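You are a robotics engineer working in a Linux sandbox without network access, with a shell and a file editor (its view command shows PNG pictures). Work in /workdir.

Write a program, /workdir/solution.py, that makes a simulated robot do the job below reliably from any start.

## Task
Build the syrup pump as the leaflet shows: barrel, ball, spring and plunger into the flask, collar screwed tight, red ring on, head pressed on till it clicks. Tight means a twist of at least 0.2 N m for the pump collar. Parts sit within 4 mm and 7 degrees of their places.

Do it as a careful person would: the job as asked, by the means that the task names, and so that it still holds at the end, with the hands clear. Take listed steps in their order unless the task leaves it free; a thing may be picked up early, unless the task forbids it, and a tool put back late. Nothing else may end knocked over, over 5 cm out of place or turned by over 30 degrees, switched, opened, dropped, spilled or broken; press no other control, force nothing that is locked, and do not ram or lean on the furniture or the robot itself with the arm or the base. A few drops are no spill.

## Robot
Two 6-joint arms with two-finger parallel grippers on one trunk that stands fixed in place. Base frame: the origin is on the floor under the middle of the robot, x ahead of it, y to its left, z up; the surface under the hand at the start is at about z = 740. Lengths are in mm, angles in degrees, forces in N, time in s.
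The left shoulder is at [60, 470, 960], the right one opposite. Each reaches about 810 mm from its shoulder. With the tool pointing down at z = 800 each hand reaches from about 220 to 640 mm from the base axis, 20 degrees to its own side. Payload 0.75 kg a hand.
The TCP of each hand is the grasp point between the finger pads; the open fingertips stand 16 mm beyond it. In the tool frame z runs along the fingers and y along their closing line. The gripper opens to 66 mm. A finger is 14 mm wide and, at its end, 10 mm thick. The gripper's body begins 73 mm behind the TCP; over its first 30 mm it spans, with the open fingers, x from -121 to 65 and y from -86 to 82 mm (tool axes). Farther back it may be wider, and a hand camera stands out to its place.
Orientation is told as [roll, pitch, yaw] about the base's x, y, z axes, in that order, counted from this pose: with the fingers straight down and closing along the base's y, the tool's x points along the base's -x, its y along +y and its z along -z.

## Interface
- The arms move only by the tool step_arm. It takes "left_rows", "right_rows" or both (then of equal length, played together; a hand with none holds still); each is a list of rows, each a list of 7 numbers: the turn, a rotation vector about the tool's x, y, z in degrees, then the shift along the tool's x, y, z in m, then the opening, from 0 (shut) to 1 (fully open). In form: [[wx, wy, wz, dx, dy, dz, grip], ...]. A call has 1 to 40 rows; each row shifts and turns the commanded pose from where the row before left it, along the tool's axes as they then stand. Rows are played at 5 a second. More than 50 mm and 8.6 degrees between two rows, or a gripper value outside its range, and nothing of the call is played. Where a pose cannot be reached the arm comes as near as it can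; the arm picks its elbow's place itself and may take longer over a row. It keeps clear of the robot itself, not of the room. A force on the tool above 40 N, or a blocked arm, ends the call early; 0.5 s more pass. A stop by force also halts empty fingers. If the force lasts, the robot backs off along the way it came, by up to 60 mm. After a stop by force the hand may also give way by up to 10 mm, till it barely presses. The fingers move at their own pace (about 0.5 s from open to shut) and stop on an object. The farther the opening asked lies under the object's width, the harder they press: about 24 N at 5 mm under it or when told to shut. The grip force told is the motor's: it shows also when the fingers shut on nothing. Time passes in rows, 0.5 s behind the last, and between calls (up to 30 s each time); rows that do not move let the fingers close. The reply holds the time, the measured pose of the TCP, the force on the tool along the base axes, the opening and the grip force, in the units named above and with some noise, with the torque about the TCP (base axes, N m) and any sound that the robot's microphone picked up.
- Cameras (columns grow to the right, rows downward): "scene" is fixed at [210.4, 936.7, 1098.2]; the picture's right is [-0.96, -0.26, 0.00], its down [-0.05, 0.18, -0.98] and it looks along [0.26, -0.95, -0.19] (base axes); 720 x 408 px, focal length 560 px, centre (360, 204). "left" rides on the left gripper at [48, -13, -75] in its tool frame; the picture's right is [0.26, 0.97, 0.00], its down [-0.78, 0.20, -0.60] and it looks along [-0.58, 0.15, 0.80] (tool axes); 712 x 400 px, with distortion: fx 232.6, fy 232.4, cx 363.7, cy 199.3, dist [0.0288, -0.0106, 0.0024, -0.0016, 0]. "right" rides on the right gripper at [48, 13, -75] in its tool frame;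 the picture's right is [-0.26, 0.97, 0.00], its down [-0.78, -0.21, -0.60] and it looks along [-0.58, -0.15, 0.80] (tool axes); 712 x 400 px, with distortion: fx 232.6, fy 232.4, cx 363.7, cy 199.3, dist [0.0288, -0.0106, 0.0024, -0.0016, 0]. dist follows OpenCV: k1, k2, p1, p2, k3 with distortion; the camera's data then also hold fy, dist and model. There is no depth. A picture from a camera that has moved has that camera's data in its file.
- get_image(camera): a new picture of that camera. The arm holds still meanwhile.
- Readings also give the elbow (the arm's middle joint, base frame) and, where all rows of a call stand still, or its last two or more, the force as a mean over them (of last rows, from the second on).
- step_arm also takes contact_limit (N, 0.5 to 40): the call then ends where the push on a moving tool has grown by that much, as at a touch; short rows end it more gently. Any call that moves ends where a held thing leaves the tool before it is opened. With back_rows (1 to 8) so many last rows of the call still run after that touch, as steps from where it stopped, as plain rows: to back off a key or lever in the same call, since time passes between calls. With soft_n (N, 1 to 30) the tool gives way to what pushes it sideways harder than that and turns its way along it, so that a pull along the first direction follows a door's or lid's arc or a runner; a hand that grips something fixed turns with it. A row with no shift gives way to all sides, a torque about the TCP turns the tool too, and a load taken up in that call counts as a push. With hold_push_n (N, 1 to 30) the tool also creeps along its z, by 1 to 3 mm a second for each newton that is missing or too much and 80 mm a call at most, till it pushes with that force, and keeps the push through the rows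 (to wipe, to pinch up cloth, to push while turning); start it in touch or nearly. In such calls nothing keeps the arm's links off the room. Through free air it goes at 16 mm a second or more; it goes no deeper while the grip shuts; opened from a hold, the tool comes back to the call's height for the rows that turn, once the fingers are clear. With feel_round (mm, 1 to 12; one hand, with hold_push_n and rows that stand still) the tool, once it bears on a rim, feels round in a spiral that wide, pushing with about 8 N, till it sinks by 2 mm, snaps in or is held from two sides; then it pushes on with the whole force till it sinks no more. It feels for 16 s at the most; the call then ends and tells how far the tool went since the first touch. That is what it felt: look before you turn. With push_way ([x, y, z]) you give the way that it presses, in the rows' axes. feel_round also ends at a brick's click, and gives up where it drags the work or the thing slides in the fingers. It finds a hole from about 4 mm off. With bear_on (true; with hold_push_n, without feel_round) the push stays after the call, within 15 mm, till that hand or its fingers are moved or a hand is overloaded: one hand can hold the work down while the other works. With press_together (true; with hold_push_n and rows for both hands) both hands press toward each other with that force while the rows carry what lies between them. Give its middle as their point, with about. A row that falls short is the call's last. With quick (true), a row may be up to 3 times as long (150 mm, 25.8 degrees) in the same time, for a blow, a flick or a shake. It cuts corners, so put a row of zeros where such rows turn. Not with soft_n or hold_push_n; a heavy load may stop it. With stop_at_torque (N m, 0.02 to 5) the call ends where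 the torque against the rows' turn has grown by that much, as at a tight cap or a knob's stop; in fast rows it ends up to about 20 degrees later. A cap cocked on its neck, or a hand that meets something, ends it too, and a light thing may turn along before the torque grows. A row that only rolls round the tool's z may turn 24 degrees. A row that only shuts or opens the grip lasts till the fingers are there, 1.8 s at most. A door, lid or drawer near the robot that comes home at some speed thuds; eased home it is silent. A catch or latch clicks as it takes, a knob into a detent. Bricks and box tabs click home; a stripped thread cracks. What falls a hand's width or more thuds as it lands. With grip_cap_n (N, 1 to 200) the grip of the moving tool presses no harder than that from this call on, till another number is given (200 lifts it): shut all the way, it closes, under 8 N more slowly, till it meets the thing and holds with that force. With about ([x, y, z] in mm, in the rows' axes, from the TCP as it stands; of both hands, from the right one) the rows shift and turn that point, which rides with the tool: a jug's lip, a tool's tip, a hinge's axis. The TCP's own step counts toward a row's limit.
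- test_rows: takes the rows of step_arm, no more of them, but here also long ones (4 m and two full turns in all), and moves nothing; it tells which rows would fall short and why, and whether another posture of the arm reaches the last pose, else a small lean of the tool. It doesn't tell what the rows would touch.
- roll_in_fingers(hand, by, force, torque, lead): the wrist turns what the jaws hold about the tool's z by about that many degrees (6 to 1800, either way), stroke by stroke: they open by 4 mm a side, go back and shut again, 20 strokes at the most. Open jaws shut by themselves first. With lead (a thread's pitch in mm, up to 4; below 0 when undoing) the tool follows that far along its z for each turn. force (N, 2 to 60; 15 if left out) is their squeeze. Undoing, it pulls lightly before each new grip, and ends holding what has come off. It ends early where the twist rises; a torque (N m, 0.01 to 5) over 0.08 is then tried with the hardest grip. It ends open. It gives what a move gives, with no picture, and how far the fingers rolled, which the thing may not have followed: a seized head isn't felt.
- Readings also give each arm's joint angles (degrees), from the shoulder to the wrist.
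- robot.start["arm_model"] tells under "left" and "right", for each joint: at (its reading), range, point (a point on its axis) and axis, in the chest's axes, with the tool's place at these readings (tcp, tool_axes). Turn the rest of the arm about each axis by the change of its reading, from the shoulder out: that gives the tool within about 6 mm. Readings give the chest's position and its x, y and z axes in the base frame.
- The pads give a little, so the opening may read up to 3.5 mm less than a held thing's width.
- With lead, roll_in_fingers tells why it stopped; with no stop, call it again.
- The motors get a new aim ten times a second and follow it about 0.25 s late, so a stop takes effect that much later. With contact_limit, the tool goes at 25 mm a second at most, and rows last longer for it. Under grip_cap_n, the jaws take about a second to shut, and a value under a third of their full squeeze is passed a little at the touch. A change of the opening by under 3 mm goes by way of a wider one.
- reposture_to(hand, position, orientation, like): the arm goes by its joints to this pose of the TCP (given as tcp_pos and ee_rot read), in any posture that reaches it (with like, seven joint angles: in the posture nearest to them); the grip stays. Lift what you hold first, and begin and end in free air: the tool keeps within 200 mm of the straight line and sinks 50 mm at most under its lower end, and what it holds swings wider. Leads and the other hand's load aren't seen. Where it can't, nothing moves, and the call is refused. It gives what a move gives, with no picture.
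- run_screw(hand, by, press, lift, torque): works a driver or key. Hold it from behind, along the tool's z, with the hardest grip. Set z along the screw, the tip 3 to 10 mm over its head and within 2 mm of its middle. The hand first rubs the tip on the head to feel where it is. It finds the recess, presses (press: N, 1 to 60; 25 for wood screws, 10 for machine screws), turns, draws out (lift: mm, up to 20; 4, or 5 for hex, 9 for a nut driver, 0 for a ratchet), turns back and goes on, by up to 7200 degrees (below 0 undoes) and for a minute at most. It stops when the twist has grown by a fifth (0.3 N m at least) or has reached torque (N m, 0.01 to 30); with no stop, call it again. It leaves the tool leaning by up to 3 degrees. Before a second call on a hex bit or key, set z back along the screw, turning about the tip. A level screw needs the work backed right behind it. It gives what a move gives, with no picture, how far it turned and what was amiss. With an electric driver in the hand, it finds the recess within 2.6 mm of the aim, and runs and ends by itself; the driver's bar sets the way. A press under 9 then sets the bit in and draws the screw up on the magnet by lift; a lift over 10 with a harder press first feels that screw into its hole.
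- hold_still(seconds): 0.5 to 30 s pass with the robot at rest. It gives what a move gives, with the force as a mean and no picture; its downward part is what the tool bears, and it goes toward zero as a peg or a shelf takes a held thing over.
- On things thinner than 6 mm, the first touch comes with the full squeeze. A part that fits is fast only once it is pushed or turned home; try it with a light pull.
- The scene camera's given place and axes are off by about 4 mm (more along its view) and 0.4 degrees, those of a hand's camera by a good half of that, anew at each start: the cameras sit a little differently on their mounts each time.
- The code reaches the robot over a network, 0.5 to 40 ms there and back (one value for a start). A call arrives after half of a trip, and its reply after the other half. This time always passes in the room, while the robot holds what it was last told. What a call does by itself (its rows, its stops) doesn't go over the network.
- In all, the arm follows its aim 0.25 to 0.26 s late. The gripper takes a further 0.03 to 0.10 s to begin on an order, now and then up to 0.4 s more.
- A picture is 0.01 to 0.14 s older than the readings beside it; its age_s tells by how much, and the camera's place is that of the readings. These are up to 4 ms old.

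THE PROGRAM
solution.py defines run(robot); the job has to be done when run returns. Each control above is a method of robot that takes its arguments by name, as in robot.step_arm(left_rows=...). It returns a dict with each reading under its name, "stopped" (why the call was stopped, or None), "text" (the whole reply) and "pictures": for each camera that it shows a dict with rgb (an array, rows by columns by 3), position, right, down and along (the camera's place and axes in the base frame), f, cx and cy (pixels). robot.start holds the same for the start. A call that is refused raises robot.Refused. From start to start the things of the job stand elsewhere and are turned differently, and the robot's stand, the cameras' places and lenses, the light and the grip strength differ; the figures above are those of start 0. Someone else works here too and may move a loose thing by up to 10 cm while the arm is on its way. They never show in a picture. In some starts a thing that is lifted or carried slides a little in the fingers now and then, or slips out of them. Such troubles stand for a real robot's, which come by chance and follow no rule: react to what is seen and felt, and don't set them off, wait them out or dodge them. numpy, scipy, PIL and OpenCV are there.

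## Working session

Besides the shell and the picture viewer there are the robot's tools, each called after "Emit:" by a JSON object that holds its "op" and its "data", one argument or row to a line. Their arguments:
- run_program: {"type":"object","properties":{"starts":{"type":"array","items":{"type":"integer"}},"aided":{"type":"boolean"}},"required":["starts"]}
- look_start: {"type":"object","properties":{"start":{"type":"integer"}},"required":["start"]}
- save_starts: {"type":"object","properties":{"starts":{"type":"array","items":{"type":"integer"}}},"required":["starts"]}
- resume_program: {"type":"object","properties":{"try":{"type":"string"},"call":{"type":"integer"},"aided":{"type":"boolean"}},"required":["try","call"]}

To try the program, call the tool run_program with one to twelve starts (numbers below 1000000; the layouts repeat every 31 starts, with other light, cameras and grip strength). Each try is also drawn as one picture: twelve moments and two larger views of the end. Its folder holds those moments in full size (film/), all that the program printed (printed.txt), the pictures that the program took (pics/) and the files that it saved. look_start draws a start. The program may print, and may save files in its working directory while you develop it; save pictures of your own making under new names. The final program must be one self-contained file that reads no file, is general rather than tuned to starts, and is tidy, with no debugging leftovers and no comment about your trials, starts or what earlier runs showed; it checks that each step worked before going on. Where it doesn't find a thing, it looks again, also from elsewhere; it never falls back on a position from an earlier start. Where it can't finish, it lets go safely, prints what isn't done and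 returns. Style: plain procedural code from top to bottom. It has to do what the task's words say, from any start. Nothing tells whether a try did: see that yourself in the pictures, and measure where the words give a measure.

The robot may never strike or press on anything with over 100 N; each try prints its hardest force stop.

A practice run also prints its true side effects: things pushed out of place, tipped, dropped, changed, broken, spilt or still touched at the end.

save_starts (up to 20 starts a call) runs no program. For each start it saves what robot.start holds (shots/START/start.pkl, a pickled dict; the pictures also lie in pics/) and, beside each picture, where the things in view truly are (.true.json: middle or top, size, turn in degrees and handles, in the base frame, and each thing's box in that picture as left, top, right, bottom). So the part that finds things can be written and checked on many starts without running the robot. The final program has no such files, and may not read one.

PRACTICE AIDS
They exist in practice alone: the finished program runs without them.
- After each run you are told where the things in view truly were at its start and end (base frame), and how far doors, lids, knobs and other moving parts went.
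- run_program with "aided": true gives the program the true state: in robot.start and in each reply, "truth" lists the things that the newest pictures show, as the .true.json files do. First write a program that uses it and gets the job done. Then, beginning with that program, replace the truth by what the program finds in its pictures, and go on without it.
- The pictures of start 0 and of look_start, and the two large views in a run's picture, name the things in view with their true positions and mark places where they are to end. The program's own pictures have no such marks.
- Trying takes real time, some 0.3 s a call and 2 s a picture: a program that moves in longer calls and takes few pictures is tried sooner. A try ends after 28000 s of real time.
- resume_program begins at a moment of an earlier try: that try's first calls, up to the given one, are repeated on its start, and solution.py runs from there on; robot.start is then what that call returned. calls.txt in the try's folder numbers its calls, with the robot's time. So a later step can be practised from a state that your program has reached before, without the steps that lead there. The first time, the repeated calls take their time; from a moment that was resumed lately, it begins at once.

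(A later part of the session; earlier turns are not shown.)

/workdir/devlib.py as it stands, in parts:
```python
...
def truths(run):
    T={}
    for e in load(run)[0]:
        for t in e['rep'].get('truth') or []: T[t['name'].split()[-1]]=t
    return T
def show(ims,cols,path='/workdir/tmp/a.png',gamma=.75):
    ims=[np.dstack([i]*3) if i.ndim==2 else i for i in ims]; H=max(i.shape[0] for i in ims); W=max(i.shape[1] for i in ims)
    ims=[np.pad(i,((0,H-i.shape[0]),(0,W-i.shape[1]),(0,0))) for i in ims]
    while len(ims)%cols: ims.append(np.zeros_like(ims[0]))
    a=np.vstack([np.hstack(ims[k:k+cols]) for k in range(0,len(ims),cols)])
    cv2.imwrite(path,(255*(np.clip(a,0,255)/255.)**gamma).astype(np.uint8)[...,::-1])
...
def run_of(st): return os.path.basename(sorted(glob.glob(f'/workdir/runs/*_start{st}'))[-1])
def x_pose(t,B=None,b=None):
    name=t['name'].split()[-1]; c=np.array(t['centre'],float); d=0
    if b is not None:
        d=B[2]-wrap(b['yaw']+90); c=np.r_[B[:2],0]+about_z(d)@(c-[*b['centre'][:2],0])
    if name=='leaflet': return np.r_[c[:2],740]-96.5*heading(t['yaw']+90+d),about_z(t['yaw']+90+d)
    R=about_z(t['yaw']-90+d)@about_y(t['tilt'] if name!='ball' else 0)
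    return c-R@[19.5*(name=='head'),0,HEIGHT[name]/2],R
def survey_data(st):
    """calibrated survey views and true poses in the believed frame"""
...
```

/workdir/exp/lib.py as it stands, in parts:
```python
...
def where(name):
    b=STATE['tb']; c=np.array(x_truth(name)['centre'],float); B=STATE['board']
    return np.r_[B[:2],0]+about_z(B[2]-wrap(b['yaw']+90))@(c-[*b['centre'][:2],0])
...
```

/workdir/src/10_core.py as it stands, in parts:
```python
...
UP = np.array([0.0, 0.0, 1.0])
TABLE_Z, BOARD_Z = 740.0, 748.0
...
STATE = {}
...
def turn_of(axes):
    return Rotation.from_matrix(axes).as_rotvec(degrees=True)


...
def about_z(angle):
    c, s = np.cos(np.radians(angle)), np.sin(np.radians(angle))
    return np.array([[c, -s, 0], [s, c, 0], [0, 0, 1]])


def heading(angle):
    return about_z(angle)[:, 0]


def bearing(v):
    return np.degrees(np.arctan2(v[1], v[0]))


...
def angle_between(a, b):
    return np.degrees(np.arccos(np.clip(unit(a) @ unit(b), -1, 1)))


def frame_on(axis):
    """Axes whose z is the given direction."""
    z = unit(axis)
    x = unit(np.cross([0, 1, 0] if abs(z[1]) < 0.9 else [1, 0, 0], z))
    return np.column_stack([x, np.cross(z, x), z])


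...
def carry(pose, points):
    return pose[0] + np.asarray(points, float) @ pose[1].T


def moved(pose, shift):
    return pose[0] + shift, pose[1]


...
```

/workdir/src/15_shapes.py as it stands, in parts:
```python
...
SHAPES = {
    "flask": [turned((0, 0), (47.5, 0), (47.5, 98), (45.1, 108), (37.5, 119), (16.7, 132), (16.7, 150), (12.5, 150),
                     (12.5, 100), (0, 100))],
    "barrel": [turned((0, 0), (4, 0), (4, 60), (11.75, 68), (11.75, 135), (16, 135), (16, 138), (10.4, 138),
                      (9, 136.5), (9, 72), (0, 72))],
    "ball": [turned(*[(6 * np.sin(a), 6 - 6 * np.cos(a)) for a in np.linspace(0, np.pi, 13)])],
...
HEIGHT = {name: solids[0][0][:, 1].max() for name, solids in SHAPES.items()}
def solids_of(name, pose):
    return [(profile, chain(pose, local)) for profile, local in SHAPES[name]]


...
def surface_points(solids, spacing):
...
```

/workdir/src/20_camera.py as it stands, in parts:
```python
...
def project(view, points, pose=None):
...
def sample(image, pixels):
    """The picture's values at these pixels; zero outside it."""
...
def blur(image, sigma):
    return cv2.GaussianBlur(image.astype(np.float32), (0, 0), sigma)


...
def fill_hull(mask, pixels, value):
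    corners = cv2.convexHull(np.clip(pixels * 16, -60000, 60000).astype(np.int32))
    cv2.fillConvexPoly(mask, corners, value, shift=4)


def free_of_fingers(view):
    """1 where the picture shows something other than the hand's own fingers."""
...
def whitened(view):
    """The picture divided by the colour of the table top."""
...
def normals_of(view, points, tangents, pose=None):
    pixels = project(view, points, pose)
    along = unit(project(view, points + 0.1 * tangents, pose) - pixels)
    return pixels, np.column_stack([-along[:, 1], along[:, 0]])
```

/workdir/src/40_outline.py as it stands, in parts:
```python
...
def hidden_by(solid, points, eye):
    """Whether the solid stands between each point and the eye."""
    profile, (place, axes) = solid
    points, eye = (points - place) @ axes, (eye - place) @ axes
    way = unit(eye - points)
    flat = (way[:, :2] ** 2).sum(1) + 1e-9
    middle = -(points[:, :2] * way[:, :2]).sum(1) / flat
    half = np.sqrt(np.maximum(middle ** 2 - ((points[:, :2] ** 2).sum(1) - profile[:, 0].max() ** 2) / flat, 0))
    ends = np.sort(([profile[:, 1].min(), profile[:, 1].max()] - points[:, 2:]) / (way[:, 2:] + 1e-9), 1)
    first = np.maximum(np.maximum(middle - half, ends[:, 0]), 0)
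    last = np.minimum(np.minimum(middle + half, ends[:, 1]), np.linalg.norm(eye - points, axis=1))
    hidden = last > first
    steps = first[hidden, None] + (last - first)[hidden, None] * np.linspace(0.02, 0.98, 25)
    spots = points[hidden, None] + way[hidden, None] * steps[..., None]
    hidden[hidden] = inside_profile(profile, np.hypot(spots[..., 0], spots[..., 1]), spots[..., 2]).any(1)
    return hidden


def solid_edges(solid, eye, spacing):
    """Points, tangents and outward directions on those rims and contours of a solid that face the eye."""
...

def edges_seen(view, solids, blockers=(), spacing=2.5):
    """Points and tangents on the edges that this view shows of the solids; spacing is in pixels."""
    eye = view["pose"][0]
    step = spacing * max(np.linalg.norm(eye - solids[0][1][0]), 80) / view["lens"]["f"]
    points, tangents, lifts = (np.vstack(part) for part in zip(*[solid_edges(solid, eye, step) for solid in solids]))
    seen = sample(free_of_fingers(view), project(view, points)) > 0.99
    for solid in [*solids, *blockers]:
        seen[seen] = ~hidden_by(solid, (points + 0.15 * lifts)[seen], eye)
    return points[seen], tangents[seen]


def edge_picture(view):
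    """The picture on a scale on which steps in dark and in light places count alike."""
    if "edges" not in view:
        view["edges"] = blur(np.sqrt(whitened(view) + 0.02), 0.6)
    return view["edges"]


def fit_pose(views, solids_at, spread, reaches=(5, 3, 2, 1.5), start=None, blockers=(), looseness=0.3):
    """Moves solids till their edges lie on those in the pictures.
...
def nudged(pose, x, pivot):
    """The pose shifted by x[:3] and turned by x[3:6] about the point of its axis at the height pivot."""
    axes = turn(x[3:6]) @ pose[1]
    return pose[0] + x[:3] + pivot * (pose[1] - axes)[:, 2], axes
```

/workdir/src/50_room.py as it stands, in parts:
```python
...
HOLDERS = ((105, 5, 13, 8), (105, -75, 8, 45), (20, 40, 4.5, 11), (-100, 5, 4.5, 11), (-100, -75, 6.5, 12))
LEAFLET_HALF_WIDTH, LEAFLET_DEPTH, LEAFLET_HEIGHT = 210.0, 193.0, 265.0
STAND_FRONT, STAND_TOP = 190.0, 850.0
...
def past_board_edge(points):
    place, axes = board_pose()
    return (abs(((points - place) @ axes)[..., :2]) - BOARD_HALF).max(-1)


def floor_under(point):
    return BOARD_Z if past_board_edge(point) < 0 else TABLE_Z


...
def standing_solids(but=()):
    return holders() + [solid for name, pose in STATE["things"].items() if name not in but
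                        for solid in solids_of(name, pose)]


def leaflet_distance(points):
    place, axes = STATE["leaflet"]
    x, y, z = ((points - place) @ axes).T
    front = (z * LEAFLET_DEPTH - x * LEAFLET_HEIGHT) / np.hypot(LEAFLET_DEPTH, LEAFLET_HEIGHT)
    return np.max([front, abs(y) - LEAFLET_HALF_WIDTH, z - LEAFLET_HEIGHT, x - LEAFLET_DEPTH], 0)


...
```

View /workdir/tmp/a.png

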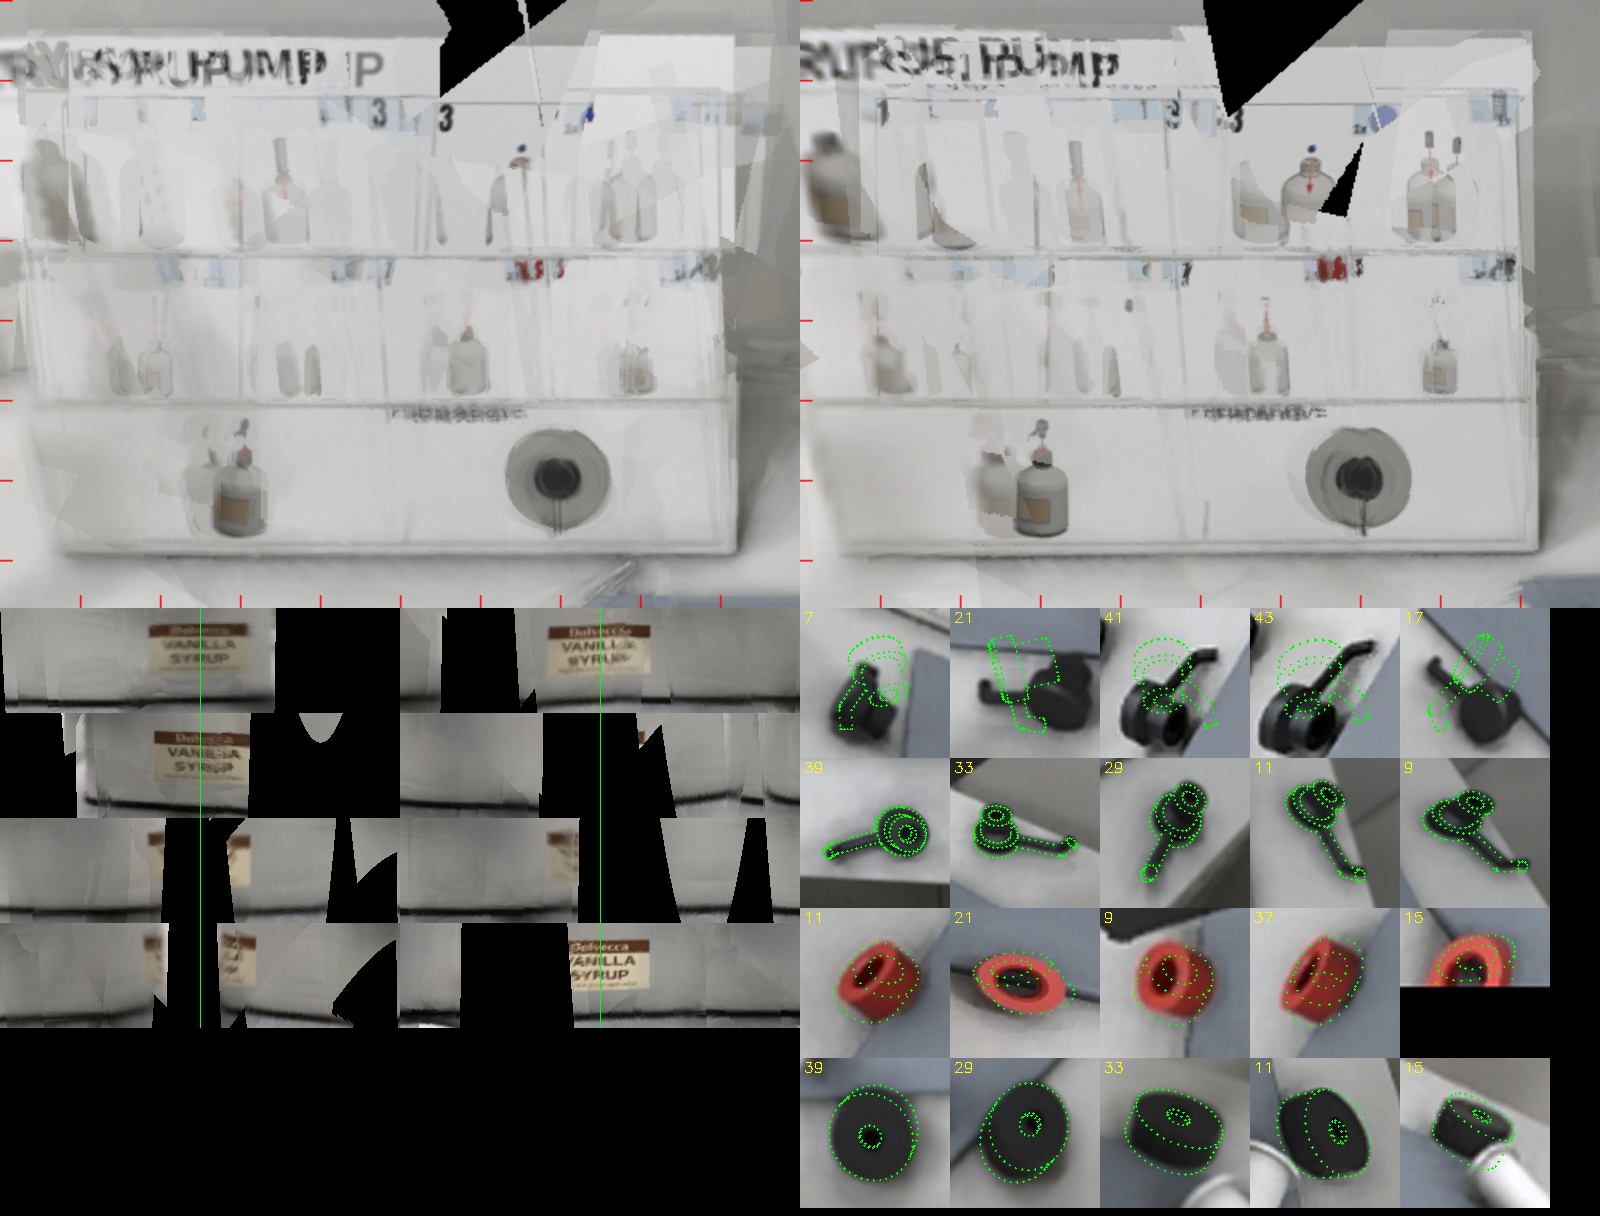

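```bash
cd /workdir && cat > tmp/d5.py <<'E'
from devlib import *
from scipy.optimize import minimize
import warnings; warnings.simplefilter('ignore')
ims=[]
def stack(V,G,key):
    A=[]
    for v in V:
        u=project(v,G); a=sample(v[key],u); a[sample(free_of_fingers(v),u)<.99]=np.nan; A.append(a)
    return np.array(A)
for st in (44,57,50,32):
    V,T=survey_data(st); V=[v for v in V if v['width']<10]
    for v in V: g=whitened(v).mean(2); v['hp']=blur(g,1.5)-blur(g,8)
    s,y=np.meshgrid(np.arange(300,10,-2.),np.arange(190,-190,-2.),indexing='ij')
    def cost(x):
        k=heading(x[1]); A=stack(V,carry(T['leaflet'],np.stack([x[0]+s*k[0],y,s*k[1]],-1)),'hp'); return -np.nanmean(np.nansum(A,0)**2-np.nansum(A**2,0))
    x=min(((a,b) for a in range(-20,21,5) for b in range(46,70,2)),key=cost); x=minimize(cost,x,method='Nelder-Mead',options=dict(xatol=.2)).x; print(x,truths(run_of(st))['leaflet'])
    s,y=np.meshgrid(np.arange(350,-30,-1.),np.arange(250,-250,-1.),indexing='ij'); k=heading(x[1])
    im=np.nan_to_num(np.nanmedian(stack(V,carry(T['leaflet'],np.stack([x[0]+s*k[0],y,s*k[1]],-1)),'white'),0))*200
    for a in range(0,351,50): im[350-a,:8]=(255,0,0)
    for a in range(-200,201,50): im[-8:,250-a]=(255,0,0)
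    if len(ims)<2: ims.append(cv2.resize(im,None,fx=1.6,fy=1.6))
show(ims,2,gamma=1)
# stable rests of the head
from scipy.spatial import ConvexHull
P=surface_points(SHAPES['head'],1.); H=ConvexHull(P)
for com in ((2.5,0,18),(4,0,19)):
  out={}
  for eq,sx in zip(H.equations,H.simplices):
    n=eq[:3]; h=-(eq[3]+n@com); foot=com+h*n; A=P[sx]; w=np.linalg.lstsq(np.vstack([A.T,np.ones(3)]),np.r_[foot,1],rcond=None)[0]
    if w.min()>-.02: out[tuple(np.round(n,1))]=(np.round(n,3),round(h,1),round(angle_between(-n,UP)))
  print(list(out.values()))
E
./py tmp/d5.py
```

```text
[-5.11 60.37] {'name': 'pump leaflet', 'centre': [660.0, 180.0, 873.0], 'size': [420.0, 193.0, 265.0], 'yaw': -90.0, 'tilt': 0, 'foot_top_z': [740.0, 1005.0]}
[-2.09 60.61] {'name': 'pump leaflet', 'centre': [654.0, 197.0, 873.0], 'size': [420.0, 193.0, 265.0], 'yaw': -92.0, 'tilt': 0, 'foot_top_z': [740.0, 1005.0]}
[-4.76 59.87] {'name': 'pump leaflet', 'centre': [661.0, 54.0, 873.0], 'size': [420.0, 193.0, 265.0], 'yaw': -91.0, 'tilt': 0, 'foot_top_z': [740.0, 1005.0]}
[-4.88 59.68] {'name': 'pump leaflet', 'centre': [657.0, 126.0, 873.0], 'size': [420.0, 193.0, 265.0], 'yaw': -88.0, 'tilt': 0, 'foot_top_z': [740.0, 1005.0]}
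[(array([ 0.19,  0.94, -0.28]), np.float64(15.2), 74), (array([-0.96,  0.03, -0.28]), np.float64(18.0), 74), (array([ 0.19, -0.94, -0.28]), np.float64(15.2), 74), (array([-0.96, -0.09, -0.28]), np.float64(18.0), 74), (array([-0.95, -0.14, -0.28]), np.float64(18.0), 74), (array([ 0.24, -0.46, -0.85]), np.float64(20.5), 31), (array([ 0.24,  0.46, -0.85]), np.float64(20.5), 31), (array([-0.95,  0.14, -0.28]), np.float64(18.0), 74), (array([-0.96,  0.09, -0.28]), np.float64(18.0), 74), (array([-1.  ,  0.03,  0.  ]), np.float64(18.5), 90), (array([ 0.23, -0.97,  0.  ]), np.float64(15.4), 90), (array([-0.99, -0.15,  0.  ]), np.float64(18.5), 90), (array([-1.  , -0.09, -0.  ]), np.float64(18.5), 90), (array([-0.99,  0.15,  0.  ]), np.float64(18.5), 90), (array([-1.  ,  0.09,  0.  ]), np.float64(18.5), 90), (array([-0.,  0., -1.]), np.float64(18.0), 0), (array([0.23, 0.97, 0.  ]), np.float64(15.4), 90), (array([ 0., -0.,  1.]), np.float64(11.0), 180)]
[(array([ 0.19,  0.94, -0.28]), np.float64(15.2), 74), (array([-0.96,  0.03, -0.28]), np.float64(19.7), 74), (array([ 0.19, -0.94, -0.28]), np.float64(15.2), 74), (array([-0.96, -0.09, -0.28]), np.float64(19.7), 74), (array([-0.96,  0.09, -0.28]), np.float64(19.7), 74), (array([-1.  ,  0.03,  0.  ]), np.float64(20.0), 90), (array([ 0.23, -0.97,  0.  ]), np.float64(15.1), 90), (array([-1.  , -0.09, -0.  ]), np.float64(20.0), 90), (array([-1.  ,  0.09,  0.  ]), np.float64(20.0), 90), (array([-0.,  0., -1.]), np.float64(19.0), 0), (array([0.23, 0.97, 0.  ]), np.float64(15.1), 90), (array([ 0., -0.,  1.]), np.float64(10.0), 180)]
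```

View /workdir/tmp/a.png

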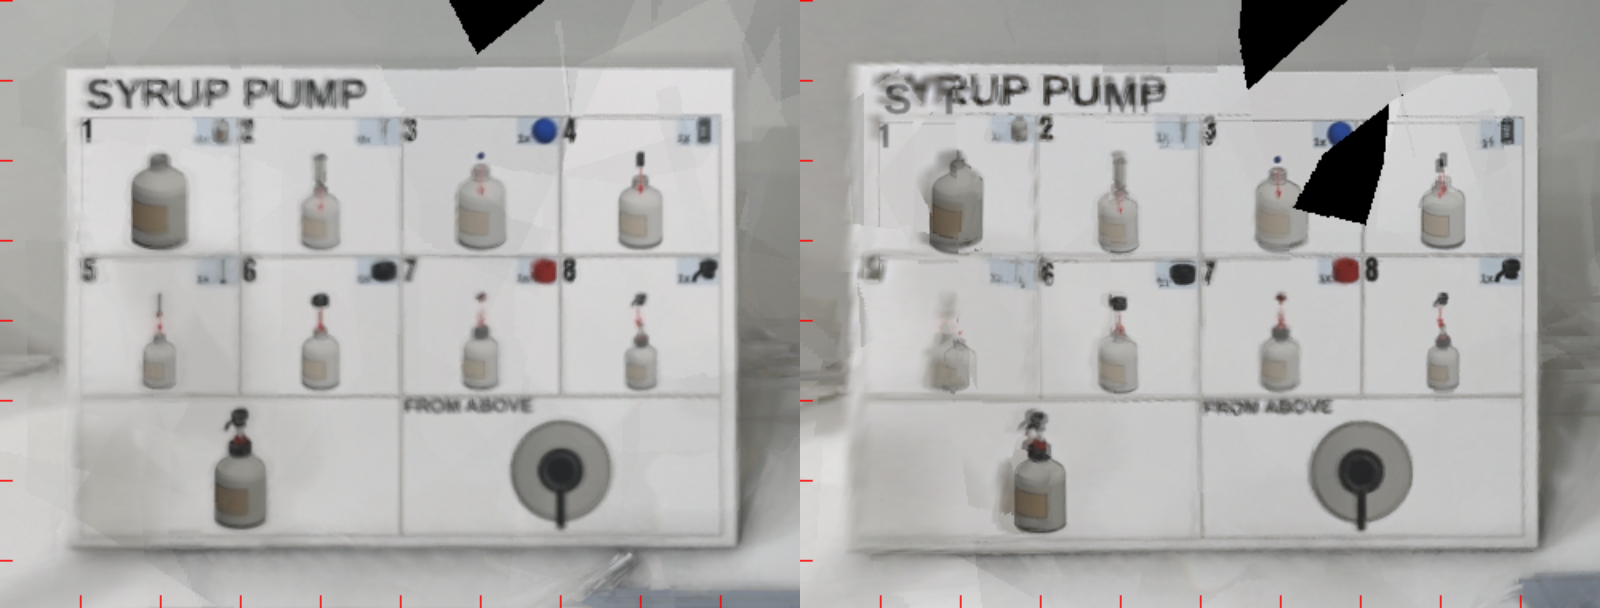

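```bash
cd /workdir && python3 - <<'E'
import re
s=open('src/50_room.py').read()
s=s.replace("LEAFLET_HALF_WIDTH, LEAFLET_DEPTH, LEAFLET_HEIGHT = 210.0, 193.0, 265.0","LEAFLET_HALF_WIDTH, LEAFLET_DEPTH, LEAFLET_HEIGHT = 210.0, 198.0, 267.0\nLEAFLET_SLOPE = np.array([0.5, 0.0, 0.866])")
s=s.replace("    front = (z * LEAFLET_DEPTH - x * LEAFLET_HEIGHT) / np.hypot(LEAFLET_DEPTH, LEAFLET_HEIGHT)\n","    front = z * LEAFLET_SLOPE[0] - x * LEAFLET_SLOPE[2]\n")
s=s.replace('''def floor_under(point):
    return BOARD_Z if past_board_edge(point) < 0 else TABLE_Z
''','''def floor_under(points):
    return np.where(past_board_edge(points) < 0, BOARD_Z, TABLE_Z)
''')
open('src/50_room.py','w').write(s)
s=open('devlib.py').read()
s=s.replace("-96.5*heading(t['yaw']+90+d)","-101*heading(t['yaw']+90+d)")
open('devlib.py','w').write(s)
s=open('src/40_outline.py').read()
s=s.replace('''def edges_seen(view, solids, blockers=(), spacing=2.5):
    """Points and tangents on the edges that this view shows of the solids; spacing is in pixels."""
    eye = view["pose"][0]
    step = spacing * max(np.linalg.norm(eye - solids[0][1][0]), 80) / view["lens"]["f"]
    points, tangents, lifts = (np.vstack(part) for part in zip(*[solid_edges(solid, eye, step) for solid in solids]))
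    seen = sample(free_of_fingers(view), project(view, points)) > 0.99
''','''def edges_seen(view, solids, blockers=(), spacing=2.5, anywhere=False):
    """Points and tangents on the edges that this view shows of the solids; spacing is in pixels.

    With anywhere, edges outside the picture or behind the fingers are kept.
    """
    eye = view["pose"][0]
    step = spacing * max(np.linalg.norm(eye - solids[0][1][0]), 80) / view["lens"]["f"]
    points, tangents, lifts = (np.vstack(part) for part in zip(*[solid_edges(solid, eye, step) for solid in solids]))
    seen = (sample(free_of_fingers(view), project(view, points)) > 0.99) | anywhere
''')
s=s.replace('''    hidden = last > first
''','''    hidden = last > first
    if not hidden.any():
        return hidden
''')
s+='''

def slopes_of(picture):
    return cv2.Sobel(picture, -1, 1, 0, scale=1 / 8), cv2.Sobel(picture, -1, 0, 1, scale=1 / 8)


def edge_field(view, sigma):
    """At each pixel the direction of its edge (as a doubled angle, shorter if faint) and whether it can be seen."""
    if sigma not in view:
        across, down = slopes_of(edge_picture(view))
        field = np.dstack([(across * across - down * down).mean(2), (2 * across * down).mean(2)])
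        slope = np.sqrt(np.linalg.norm(field, axis=2, keepdims=True))
        free = free_of_fingers(view)[..., None]
        view[sigma] = blur(np.dstack([free * field / (slope * (slope + 0.015) + 1e-9), free]), sigma)
    return view[sigma]


def agreement(views, edges_of, shifts, sigma):
    """For each shift, how well the pictures bear out the edges that edges_of(view) gives: 0 not at all, 1 fully."""
    votes, count = np.zeros(len(shifts)), 20.0
    for view in views:
        points, tangents = edges_of(view)
        if len(points):
            x, y = normals_of(view, points, tangents)[1].T
            field = sample(edge_field(view, sigma), project(view, points + shifts[:, None]))
            votes, count = votes + field[..., 0] @ (x * x - y * y) + field[..., 1] @ (2 * x * y), count + field[..., 2].sum(1)
    return votes / count


def shifts_within(reach, step):
    """A grid of shifts; reach is how far it goes along each axis."""
    lines = [step * np.arange(-int(limit / step), int(limit / step) + 1) for limit in reach]
    return np.stack(np.meshgrid(*lines, indexing="ij"), -1).reshape(-1, 3)


def best_shift(views, solids, shifts, sigma, blockers=()):
    """The agreement at the shift of the solids that the pictures bear out best, and that shift."""
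    scores = agreement(views, lambda view: edges_seen(view, solids, blockers, 2.5 * sigma, True), shifts, sigma)
    return scores.max(), shifts[scores.argmax()]
'''
open('src/40_outline.py','w').write(s)
E
cat > src/65_find.py <<'E'


# ---------------------------------------------------------------- finding things

SEARCH_CENTRE, SEARCH_REACH = np.array([485.0, -10.0, 0.0]), np.array([275.0, 440.0, 0.0])
CELL = 2.0

# The ways in which a part may lie: which of its own directions points down, and how many headings are tried.
RESTS = {"barrel": [((1, 0, -0.065), 48)], "ball": [((0, 0, -1), 1)],
         "spring": [((0, 0, -1), 1), ((1, 0, 0), 15)], "plunger": [((0, 0, -1), 1), ((1, 0, 0.055), 36)],
         "collar": [((0, 0, -1), 1), ((0, 0, 1), 1), ((1, 0, 0), 9)], "ring": [((0, 0, -1), 1), ((1, 0, 0), 9)],
         "head": [((0, 0, -1), 24), ((0, 0, 1), 24), ((0.2, 0.96, -0.2), 24), ((0.2, -0.96, -0.2), 24)]}
SURFACE = {name: surface_points(solids, 1.5) for name, solids in SHAPES.items() if name in RESTS}


def middle_of(name, pose):
    return carry(pose, (0, 0, HEIGHT[name] / 2))


def resting(name, down, angle):
    """The part's pose with its middle over the origin, lying on a floor at height zero."""
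    axes = about_z(angle) @ frame_on(-np.array(down, float)).T
    place = -HEIGHT[name] / 2 * axes[:, 2]
    return np.r_[place[:2], -(SURFACE[name] @ axes[2]).min()], axes


def on_sheet(across, up):
    return np.multiply.outer(across, [0, 1, 0]) + np.multiply.outer(up, LEAFLET_SLOPE)


def find_leaflet(views):
    """Finds the leaflet by its drawing of the pump from above, and its heading by its ruled lines."""
    angles = np.linspace(0, 2 * np.pi, 20, endpoint=False)
    round_about = np.vstack([on_sheet(-np.sin(angles), np.cos(angles))] * 2)
    disc = np.vstack([on_sheet(radius * np.cos(angles), radius * np.sin(angles)) for radius in (31, 13.5)])
    middle = on_sheet(-100, 56)
    shifts = shifts_within((180, 330, 0), 3) + [620, 90, TABLE_Z + middle[2]]
    shifts = shifts[:, :2] - [620, 90], shifts
    scores = agreement(views, lambda view: (disc + [620, 90, TABLE_Z + middle[2]], round_about), np.c_[shifts[0], 0 * shifts[0][:, 0]], 2)
    spot = shifts[1][scores.argmax()]
    across, up = np.meshgrid(np.arange(-190, 200, 10), [7, 16, 103, 190, 277, 308])
    points = np.vstack([disc + middle, on_sheet(across.ravel(), up.ravel())])
    tangents = np.vstack([round_about, on_sheet(np.ones(up.size), np.zeros(up.size))])
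    shifts, best = shifts_within((6, 6, 0), 2), (-1, None)
    for angle in np.arange(-20, 21):
        pose = spot - about_z(angle) @ middle, about_z(angle)
        fits = agreement(views, lambda view: (carry(pose, points), tangents @ pose[1].T), shifts, 2)
        if fits.max() > best[0]:
            best = fits.max(), moved(pose, shifts[fits.argmax()])
    return scores.max(), best[1]


def pump_solids():
    """What shows of the flask and the parts already on it."""
    return [solid for name in STATE["built"] if name not in ("ball", "spring")
            for solid in solids_of(name, STATE["things"][name])]


def find_flask(views, centre, reach):
    """The agreement and the place where the pictures show the flask best."""
    found = []
    for tile in shifts_within(reach + 40, 80) + [*centre[:2], TABLE_Z]:
        solids = [(SHAPES["flask"][0][0], (tile, np.eye(3)))]
        score, shift = best_shift(views, solids, shifts_within((40, 40, 0), 5), 3.5)
        found.append((score, tile + shift))
    tries = [(best_shift(views, [(SHAPES["flask"][0][0], (place, np.eye(3)))], shifts_within((9, 9, 0), 1.5), 1.2), place)
             for _, place in sorted(found, key=lambda entry: -entry[0])[:4]]
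    (score, shift), place = max(tries, key=lambda entry: entry[0][0])
    return score, place + shift


def open_to_table(view):
    """1 where neither the fingers, the pump nor the leaflet's drawings are in the way."""
    mask = free_of_fingers(view).copy()
    sheet = on_sheet(*(grid.ravel() for grid in np.meshgrid(np.linspace(-210, 210, 9), np.linspace(22, 308, 7))))
    for points in (carry(STATE["leaflet"], sheet), carry(STATE["things"]["flask"], FLASK_POINTS)):
        ahead = (points - view["pose"][0]) @ view["pose"][1][:, 2] > 20
        if ahead.sum() > 2:
            fill_hull(mask, project(view, points[ahead]), 0)
    return mask


FLASK_POINTS = surface_points(SHAPES["flask"], 20)


def seen_from_above(views, pictures, grid, share=0.5):
    """What the pictures agree on at each point of the grid, and how many of them show it."""
    values, shown = [], []
    for view, picture in zip(views, pictures):
        pixels = project(view, grid)
        values.append(sample(np.atleast_3d(picture), pixels).reshape(grid.shape[:-1] + (-1,)))
        shown.append(sample(open_to_table(view), pixels) > 0.99)
    count = np.sum(shown, 0)
    ranked = np.sort(np.where(np.array(shown)[..., None], values, 99), 0)
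    rank = np.maximum(count - 1, 0)[None, ..., None] * share
    fused = sum(np.take_along_axis(ranked, near(rank).astype(int), 0)[0] for near in (np.floor, np.ceil)) / 2
    return np.where(count[..., None] > 0, fused, 0).astype(np.float32), count


def fine_pattern(view):
    """How strongly each spot of the picture is patterned in two directions."""
    if "pattern" not in view:
        across, down = slopes_of(edge_picture(view).mean(2))
        xx, yy, xy = (blur(product, 2.5) for product in (across * across, down * down, across * down))
        view["pattern"] = np.sqrt(np.maximum((xx + yy) / 2 - np.hypot((xx - yy) / 2, xy), 0))
    return view["pattern"]


def clues(name, views, grid):
    """From 0 to 1, how much each point of the grid looks like this part."""
    if name == "spring":
        pattern, count = seen_from_above(views, [fine_pattern(view) for view in views], grid, 0.4)
        clue = 1.6 * pattern[..., 0] / (pattern[..., 0] + 0.012) - 0.3
    else:
        colours, count = seen_from_above(views, [whitened(view) for view in views], grid)
        red, green, blue = np.moveaxis(colours, -1, 0)
        if name == "ring":
            clue = ((red - green) / (red + green + 0.1) - 0.15) / 0.2
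        elif name == "ball":
            clue = ((blue - red) / (blue + red + 0.1) - 0.2) / 0.2
        elif name in ("collar", "head"):
            clue = (0.42 - colours.max(-1)) / 0.12
        else:
            lighter = cv2.morphologyEx(blur(red, 0.8), cv2.MORPH_TOPHAT, cv2.getStructuringElement(cv2.MORPH_ELLIPSE, (17, 17)))
            clue = 1.4 * lighter / (lighter + 0.1) - 0.1
    taken = leaflet_distance(grid.reshape(-1, 3)).reshape(count.shape) < 0
    for solid in standing_solids(but=(name,)):
        cells = (surface_points([solid], 4)[:, :2] - grid[0, 0, :2]) / CELL
        mask = np.zeros(count.shape, np.uint8)
        if abs(cells).max() < 2000 and not (name == "plunger" and solid[0][:, 1].max() < 9):
            fill_hull(mask, cells[:, ::-1], 1)
        taken |= cv2.dilate(mask, np.ones((5, 5) if name == "spring" else (1, 1))) > 0
    return (np.clip(clue, 0, 1) * np.minimum(count / min(len(views), 3), 1) * ~taken).astype(np.float32)


def footprint(name, pose):
    """A filter that answers to the part's shape from above."""
    cells = np.round(carry(pose, SURFACE[name])[:, :2] / CELL).astype(int)
    half = abs(cells).max() + 6
    inside = np.zeros((2 * half + 1,) * 2, np.uint8)
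    inside[tuple((cells + half).T)] = 1
    rim = cv2.dilate(inside, np.ones((11, 11))) - cv2.dilate(inside, np.ones((5, 5)))
    return (inside / inside.sum() - 0.6 * rim / rim.sum()).astype(np.float32)


def candidates(name, views, centre, reach):
    """Poses at which the part may lie, each with how well it answers to the clues."""
    xs, ys = (np.arange(-limit, limit + 1, CELL) + mid for mid, limit in zip(centre[:2], reach))
    grid = np.stack(np.meshgrid(xs, ys, [0.0], indexing="ij"), -1)[:, :, 0]
    grid[..., 2] = floor_under(grid)
    found, maps = [], {}
    for down, headings in RESTS[name]:
        height = 5 * round(middle_of(name, resting(name, down, 0))[2] / 5)
        if height not in maps:
            maps[height] = clues(name, views, grid + height * UP)
        for angle in np.arange(headings) * 360 / headings:
            pose = resting(name, down, angle)
            answer = cv2.filter2D(maps[height], -1, footprint(name, pose), borderType=cv2.BORDER_CONSTANT)
            for _ in range(4):
                i, j = np.unravel_index(answer.argmax(), answer.shape)
                found.append((float(answer[i, j]), down, moved(pose, grid[i, j])))
                answer[max(i - 10, 0):i + 11, max(j - 10, 0):j + 11] = -1
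    kept = []
    for answer, down, pose in sorted(found, key=lambda entry: -entry[0]):
        alike = [other for other in kept if other[1] == down and np.linalg.norm(other[2][0] - pose[0]) < 30]
        if answer > max(0.5 * max(entry[0] for entry in found), 0.1) and len(alike) < 3 and len(kept) < 20:
            kept.append((answer, down, pose))
    return [(answer, pose) for answer, _, pose in kept]


def clearest(views, solids, blockers, count=6):
    """The views that show most of the solids."""
    shown = [len(edges_seen(view, solids, blockers)[0]) for view in views]
    return [views[k] for k in np.argsort(shown)[::-1][:count] if shown[k] > 0]


def refine(name, pose, views, slack):
    """Fits a loose part to the pictures from a pose that may be off by slack. Returns the agreement and the pose."""
    blockers = standing_solids(but=(name,))
    _, shift = best_shift(views, solids_of(name, pose), shifts_within((slack, slack, 4), 2), 2, blockers)
    tilt = 0.01 if name == "ball" else 12
    x, _, _ = fit_pose(views, lambda x: solids_of(name, nudged(pose, x, HEIGHT[name] / 2)), [9, 9, 4, tilt, tilt, tilt],
                       (4, 3, 3, 2, 1.5), np.r_[shift, 0, 0, 0], blockers, 0.6)
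    pose = nudged(pose, x, HEIGHT[name] / 2)
    return best_shift(views, solids_of(name, pose), np.zeros((1, 3)), 1.2, blockers)[0], pose


def find_part(name, views, centre, reach):
    """The best of the poses that the pictures suggest, with a score for it."""
    blockers = standing_solids(but=(name,))
    tried = []
    for answer, pose in candidates(name, views, centre, reach):
        solids = solids_of(name, pose)
        chosen = clearest(views, solids, blockers)
        score, shift = best_shift(chosen, solids, shifts_within((6, 6, 2), 2), 2, blockers)
        tried.append((score + 0.3 * answer, answer, moved(pose, shift), chosen))
    best = []
    for _, answer, pose, chosen in sorted(tried, key=lambda entry: -entry[0])[:4]:
        score, pose = refine(name, pose, chosen, 2)
        best.append((score + 0.3 * answer, score, answer, pose))
    return sorted(best, key=lambda entry: -entry[0])
E
cat > tmp/f1.py <<'E'
from devlib import *
import time
def err(name,P,Q):
    d=middle_of(name,P)-middle_of(name,Q); a=angle_between(P[1][:,2],Q[1][:,2])
    if name in('spring','ring'): a=min(a,180-a)
    if name=='head': a=np.linalg.norm(turn_of(P[1].T@Q[1]))
    return np.hypot(*d[:2]),d[2],a*(name!='ball')
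for st in eval(sys.argv[1]):
    V,T=survey_data(st); V=[v for v in V if v['width']<10]; t=time.time()
    sc,L=find_leaflet(V); STATE['leaflet']=L; s='%d leaf %.2f %2.0f %.0f'%(st,sc,np.linalg.norm(L[0]-T['leaflet'][0]),bearing(L[1][:,0])-bearing(T['leaflet'][1][:,0]))
    sc,p=find_flask(V,SEARCH_CENTRE,SEARCH_REACH); STATE['things']['flask']=(p,np.eye(3)); s+=' fl %.2f %2.0f|'%(sc,np.linalg.norm(p-T['flask'][0])); t1=time.time()-t
    for n in('ring','ball','collar','head','barrel','plunger','spring'):
        B=find_part(n,V,SEARCH_CENTRE,SEARCH_REACH)
        if not B: s+=' %s none|'%n[:3]; continue
        e=err(n,B[0][3],T[n]); STATE['things'][n]=B[0][3]; other=[b[0] for b in B if np.linalg.norm(middle_of(n,b[3])-middle_of(n,T[n]))>20]
        s+=' %s %02.0f %02.0f %s%s|'%(n[:3],B[0][1]*100,B[0][2]*100,'(%02.0f)'%((B[0][0]-max(other))*100) if other else '',' !%.0f,%.0f,%.0f'%e if e[0]>6 or abs(e[1])>4 or e[2]>7 else '')
    print(s,'%.0f %.0fs'%(t1,time.time()-t),flush=True)
E
(./py tmp/f1.py "range(31,62,2)" > tmp/o1.txt 2>&1 & ./py tmp/f1.py "range(32,62,2)" > tmp/o2.txt 2>&1; wait); sort tmp/o1.txt tmp/o2.txt
```

```text
31 leaf 0.37  1 -0 fl 0.40  1| rin 53 85 | bal 49 80 | col 50 99 (35)| hea 35 78 | bar 11 71 (00) !247,-6,127| plu 09 70 (00) !295,-46,91| spr 24 59 | 10 27s
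32 leaf 0.45  0 -0 fl 0.42  2| rin 55 80 | bal 45 67 | col 56 99 | hea 34 74  !1,2,91| bar 40 92 (29)| plu 50 60 (33)| spr 16 54 (00) !1,5,5| 10 25s
33 leaf 0.36  4 -1 fl 0.48  4| rin 54 88 | bal 44 81 | col 46 90 | hea 47 79 | bar 48 85 (30)| plu 11 70 (00) !276,-41,82| spr 24 60 | 8 17s
34 leaf 0.43  2 0 fl 0.45  2| rin 54 87 | bal 52 60 | col 53 97 (33)| hea 38 87 | bar 29 46 (14)| plu 10 49 (00) !152,-40,97| spr 27 61 | 8 19s
35 leaf 0.45  2 0 fl 0.43  1| rin 57 90 | bal 37 66 | col 47 88 (28) !0,0,13| hea 42 89 | bar 40 85 (30)| plu 48 60 (29)| spr 26 60  !5,5,4| 6 17s
36 leaf 0.45  1 -1 fl 0.42  1| rin 51 83 | bal 47 74 | col 51 97 (37)| hea 46 87 | bar 42 80 (27)| plu 12 69 (00) !204,-44,99| spr 22 58  !3,-1,8| 6 18s
37 leaf 0.38  2 -1 fl 0.41  3| rin 40 83  !1,-3,43| bal 42 73 | col 51 96 | hea 48 73 | bar 51 84 (35)| plu 15 63 (00) !140,-38,93| spr 33 60 | 7 18s
38 leaf 0.44  5 -0 fl 0.46  4| rin 55 86 | bal 45 75 | col 46 94 (32)| hea 44 85 | bar 40 89 | plu 15 63 (00) !104,-7,4| spr 19 67  !1,-3,9| 8 18s
39 leaf 0.43  1 -0 fl 0.46  1| rin 53 74 | bal 47 72 | col 53 95 (39)| hea 41 78 | bar 43 88 (27)| plu 14 63 (00) !118,-6,1| spr 26 62 | 7 17s
40 leaf 0.42  2 0 fl 0.46  1| rin 55 83 | bal 49 64 | col 55 99 (41)| hea 45 83 | bar 40 89 (29)| plu 14 57 (00) !93,-39,86| spr 19 57 | 7 18s
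41 leaf 0.45  1 0 fl 0.47  2| rin 43 61 | bal 47 73 | col 50 95 (37) !1,-0,18| hea 42 86 | bar 39 87 | plu 10 61 (00) !109,-35,90| spr 19 62 | 6 16s
42 leaf 0.44  1 -1 fl 0.41  1| rin 57 87 | bal 37 78 | col 50 97 (34)| hea 45 85 | bar 35 59 (20)| plu 11 44 (00) !140,-39,93| spr 28 64 | 6 16s
43 leaf 0.43  2 0 fl 0.41  2| rin 55 74 | bal 44 76 | col 48 96 (31) !1,-0,21| hea 46 90 | bar 41 84 | plu 16 66 (00) !286,-39,95| spr 27 59 | 6 17s
44 leaf 0.46  1 -0 fl 0.48  1| rin 55 82 | bal 46 73 | col 53 97 (36)| hea 46 83 | bar 38 48 (26)| plu 42 54 (27)| spr 24 60 (13)| 6 18s
45 leaf 0.45  3 -0 fl 0.45  1| rin 54 90 | bal 42 80 | col 54 99 | hea 46 86 | bar 37 40 (24) !2,1,168| plu 14 62 (00) !122,-38,90| spr 28 60 | 6 17s
46 leaf 0.44  1 -0 fl 0.49  0| rin 53 82 | bal 46 78 | col 48 99 (31)| hea 43 86 | bar 42 76 | plu 10 58 (00) !121,-36,91| spr 23 58 (08)| 6 17s
47 leaf 0.45  1 0 fl 0.45  1| rin 57 91 | bal 44 61 | col 53 96 | hea 48 59 | bar 12 43 (00) !256,-4,105| plu 21 47 (00) !123,-31,92| spr 22 61 | 7 16s
48 leaf 0.44  2 -1 fl 0.46  1| rin 57 85 | bal 48 73 | col 53 99 (36)| hea 43 82 | bar 37 62 (21) !1,1,172| plu 08 66 (00) !197,-42,95| spr 27 66 | 6 16s
49 leaf 0.47  1 1 fl 0.42  3| rin 50 81 | bal 46 66 | col 51 99 (36)| hea 42 80 | bar 38 77 (23)| plu 16 47 (00) !217,-42,84| spr 28 56 | 7 17s
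50 leaf 0.45  2 0 fl 0.42  1| rin 53 75 | bal 47 73 | col 53 94 (36)| hea 46 84 | bar 33 63 | plu 11 62 (00) !283,-37,86| spr 21 44 | 7 18s
51 leaf 0.45  2 1 fl 0.43  1| rin 52 87 | bal 46 58 | col 54 94 (38)| hea 47 94 | bar 39 88 (23)| plu 16 77 (00) !105,-9,1| spr 24 53 | 7 21s
52 leaf 0.46  2 0 fl 0.49  3| rin 57 80 | bal 46 77 | col 51 92 (42)| hea 48 71 | bar 14 65 (00) !193,-11,51| plu 20 68 (00) !294,-40,91| spr 24 55 | 7 22s
53 leaf 0.45  2 -0 fl 0.46  0| rin 56 82 | bal 38 70 | col 53 89 (33)| hea 40 84 | bar 43 72 (22)| plu 10 66 (00) !296,-42,99| spr 18 55 (02)| 9 23s
54 leaf 0.45  2 0 fl 0.43  2| rin 51 86 | bal 42 78 | col 51 96 | hea 44 80 | bar 33 55 (20) !2,3,16| plu 11 63 (00) !297,-41,84| spr 22 57 | 9 24s
55 leaf 0.41  1 0 fl 0.47  1| rin 59 87 | bal 47 75 | col 45 86 (25)| hea 45 84 | bar 35 62 | plu 17 62 (00) !288,-45,92| spr 22 55 (08)| 8 25s
56 leaf 0.44  3 -0 fl 0.45  2| rin 54 79 | bal 49 76 | col 50 98 (37)| hea 42 86 (00) !16,-14,81| bar 38 75 (31)| plu 15 45 (00) !151,-44,87| spr 25 68 | 8 25s
57 leaf 0.44  2 1 fl 0.42  1| rin 57 94 | bal 40 84 | col 52 100 (38)| hea 42 91 | bar 47 85 | plu 10 52 (00) !130,-36,92| spr 24 60 | 9 26s
58 leaf 0.44  3 -1 fl 0.43  2| rin 54 79 | bal 45 74 | col 47 85 | hea 45 72 | bar 33 47 (19)| plu 44 71 (39)| spr 20 47 | 9 26s
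59 leaf 0.43  1 -0 fl 0.46  1| rin 51 84 | bal 46 78 | col 52 98 (36)| hea 44 83 | bar 47 91 (32)| plu 46 59 (41)| spr 25 48 | 9 26s
60 leaf 0.43  2 0 fl 0.43  4| rin 50 84 | bal 35 61  !5,5,0| col 45 88 | hea 43 85 | bar 40 75 (27)| plu 12 54 (00) !123,-32,92| spr 25 52 | 10 25s
61 leaf 0.42  1 0 fl 0.44  1| rin 47 81 | bal 43 81 | col 51 97 (34)| hea 48 86 | bar 36 55 | plu 16 63 (00) !240,-38,89| spr 19 59 (00)| 8 19s
```

```bash
cd /workdir && cat > tmp/f2.py <<'E'
from devlib import *
ims=[]
for st in eval(sys.argv[1]):
    V,T=survey_data(st); V=[v for v in V if v['width']<10]; STATE['leaflet']=T.pop('leaflet'); STATE['things']={n:T[n] for n in('flask','ring','ball','collar','head')}
    xs, ys = (np.arange(-limit, limit + 1, CELL) + mid for mid, limit in zip(SEARCH_CENTRE[:2], SEARCH_REACH))
    grid = np.stack(np.meshgrid(xs, ys, [0.0], indexing="ij"), -1)[:, :, 0]; grid[..., 2] = floor_under(grid)
    ims+=[seen_from_above(V,[whitened(v) for v in V],grid+10*UP)[0][::-1,::-1]*200]+[clues(sys.argv[2],V,grid+h*UP)[::-1,::-1]*255 for h in(10,35,60)]
show(ims,4,gamma=1)
E
./py tmp/f2.py "[31,47,52,45]" barrel
```

```text
(no output)
```

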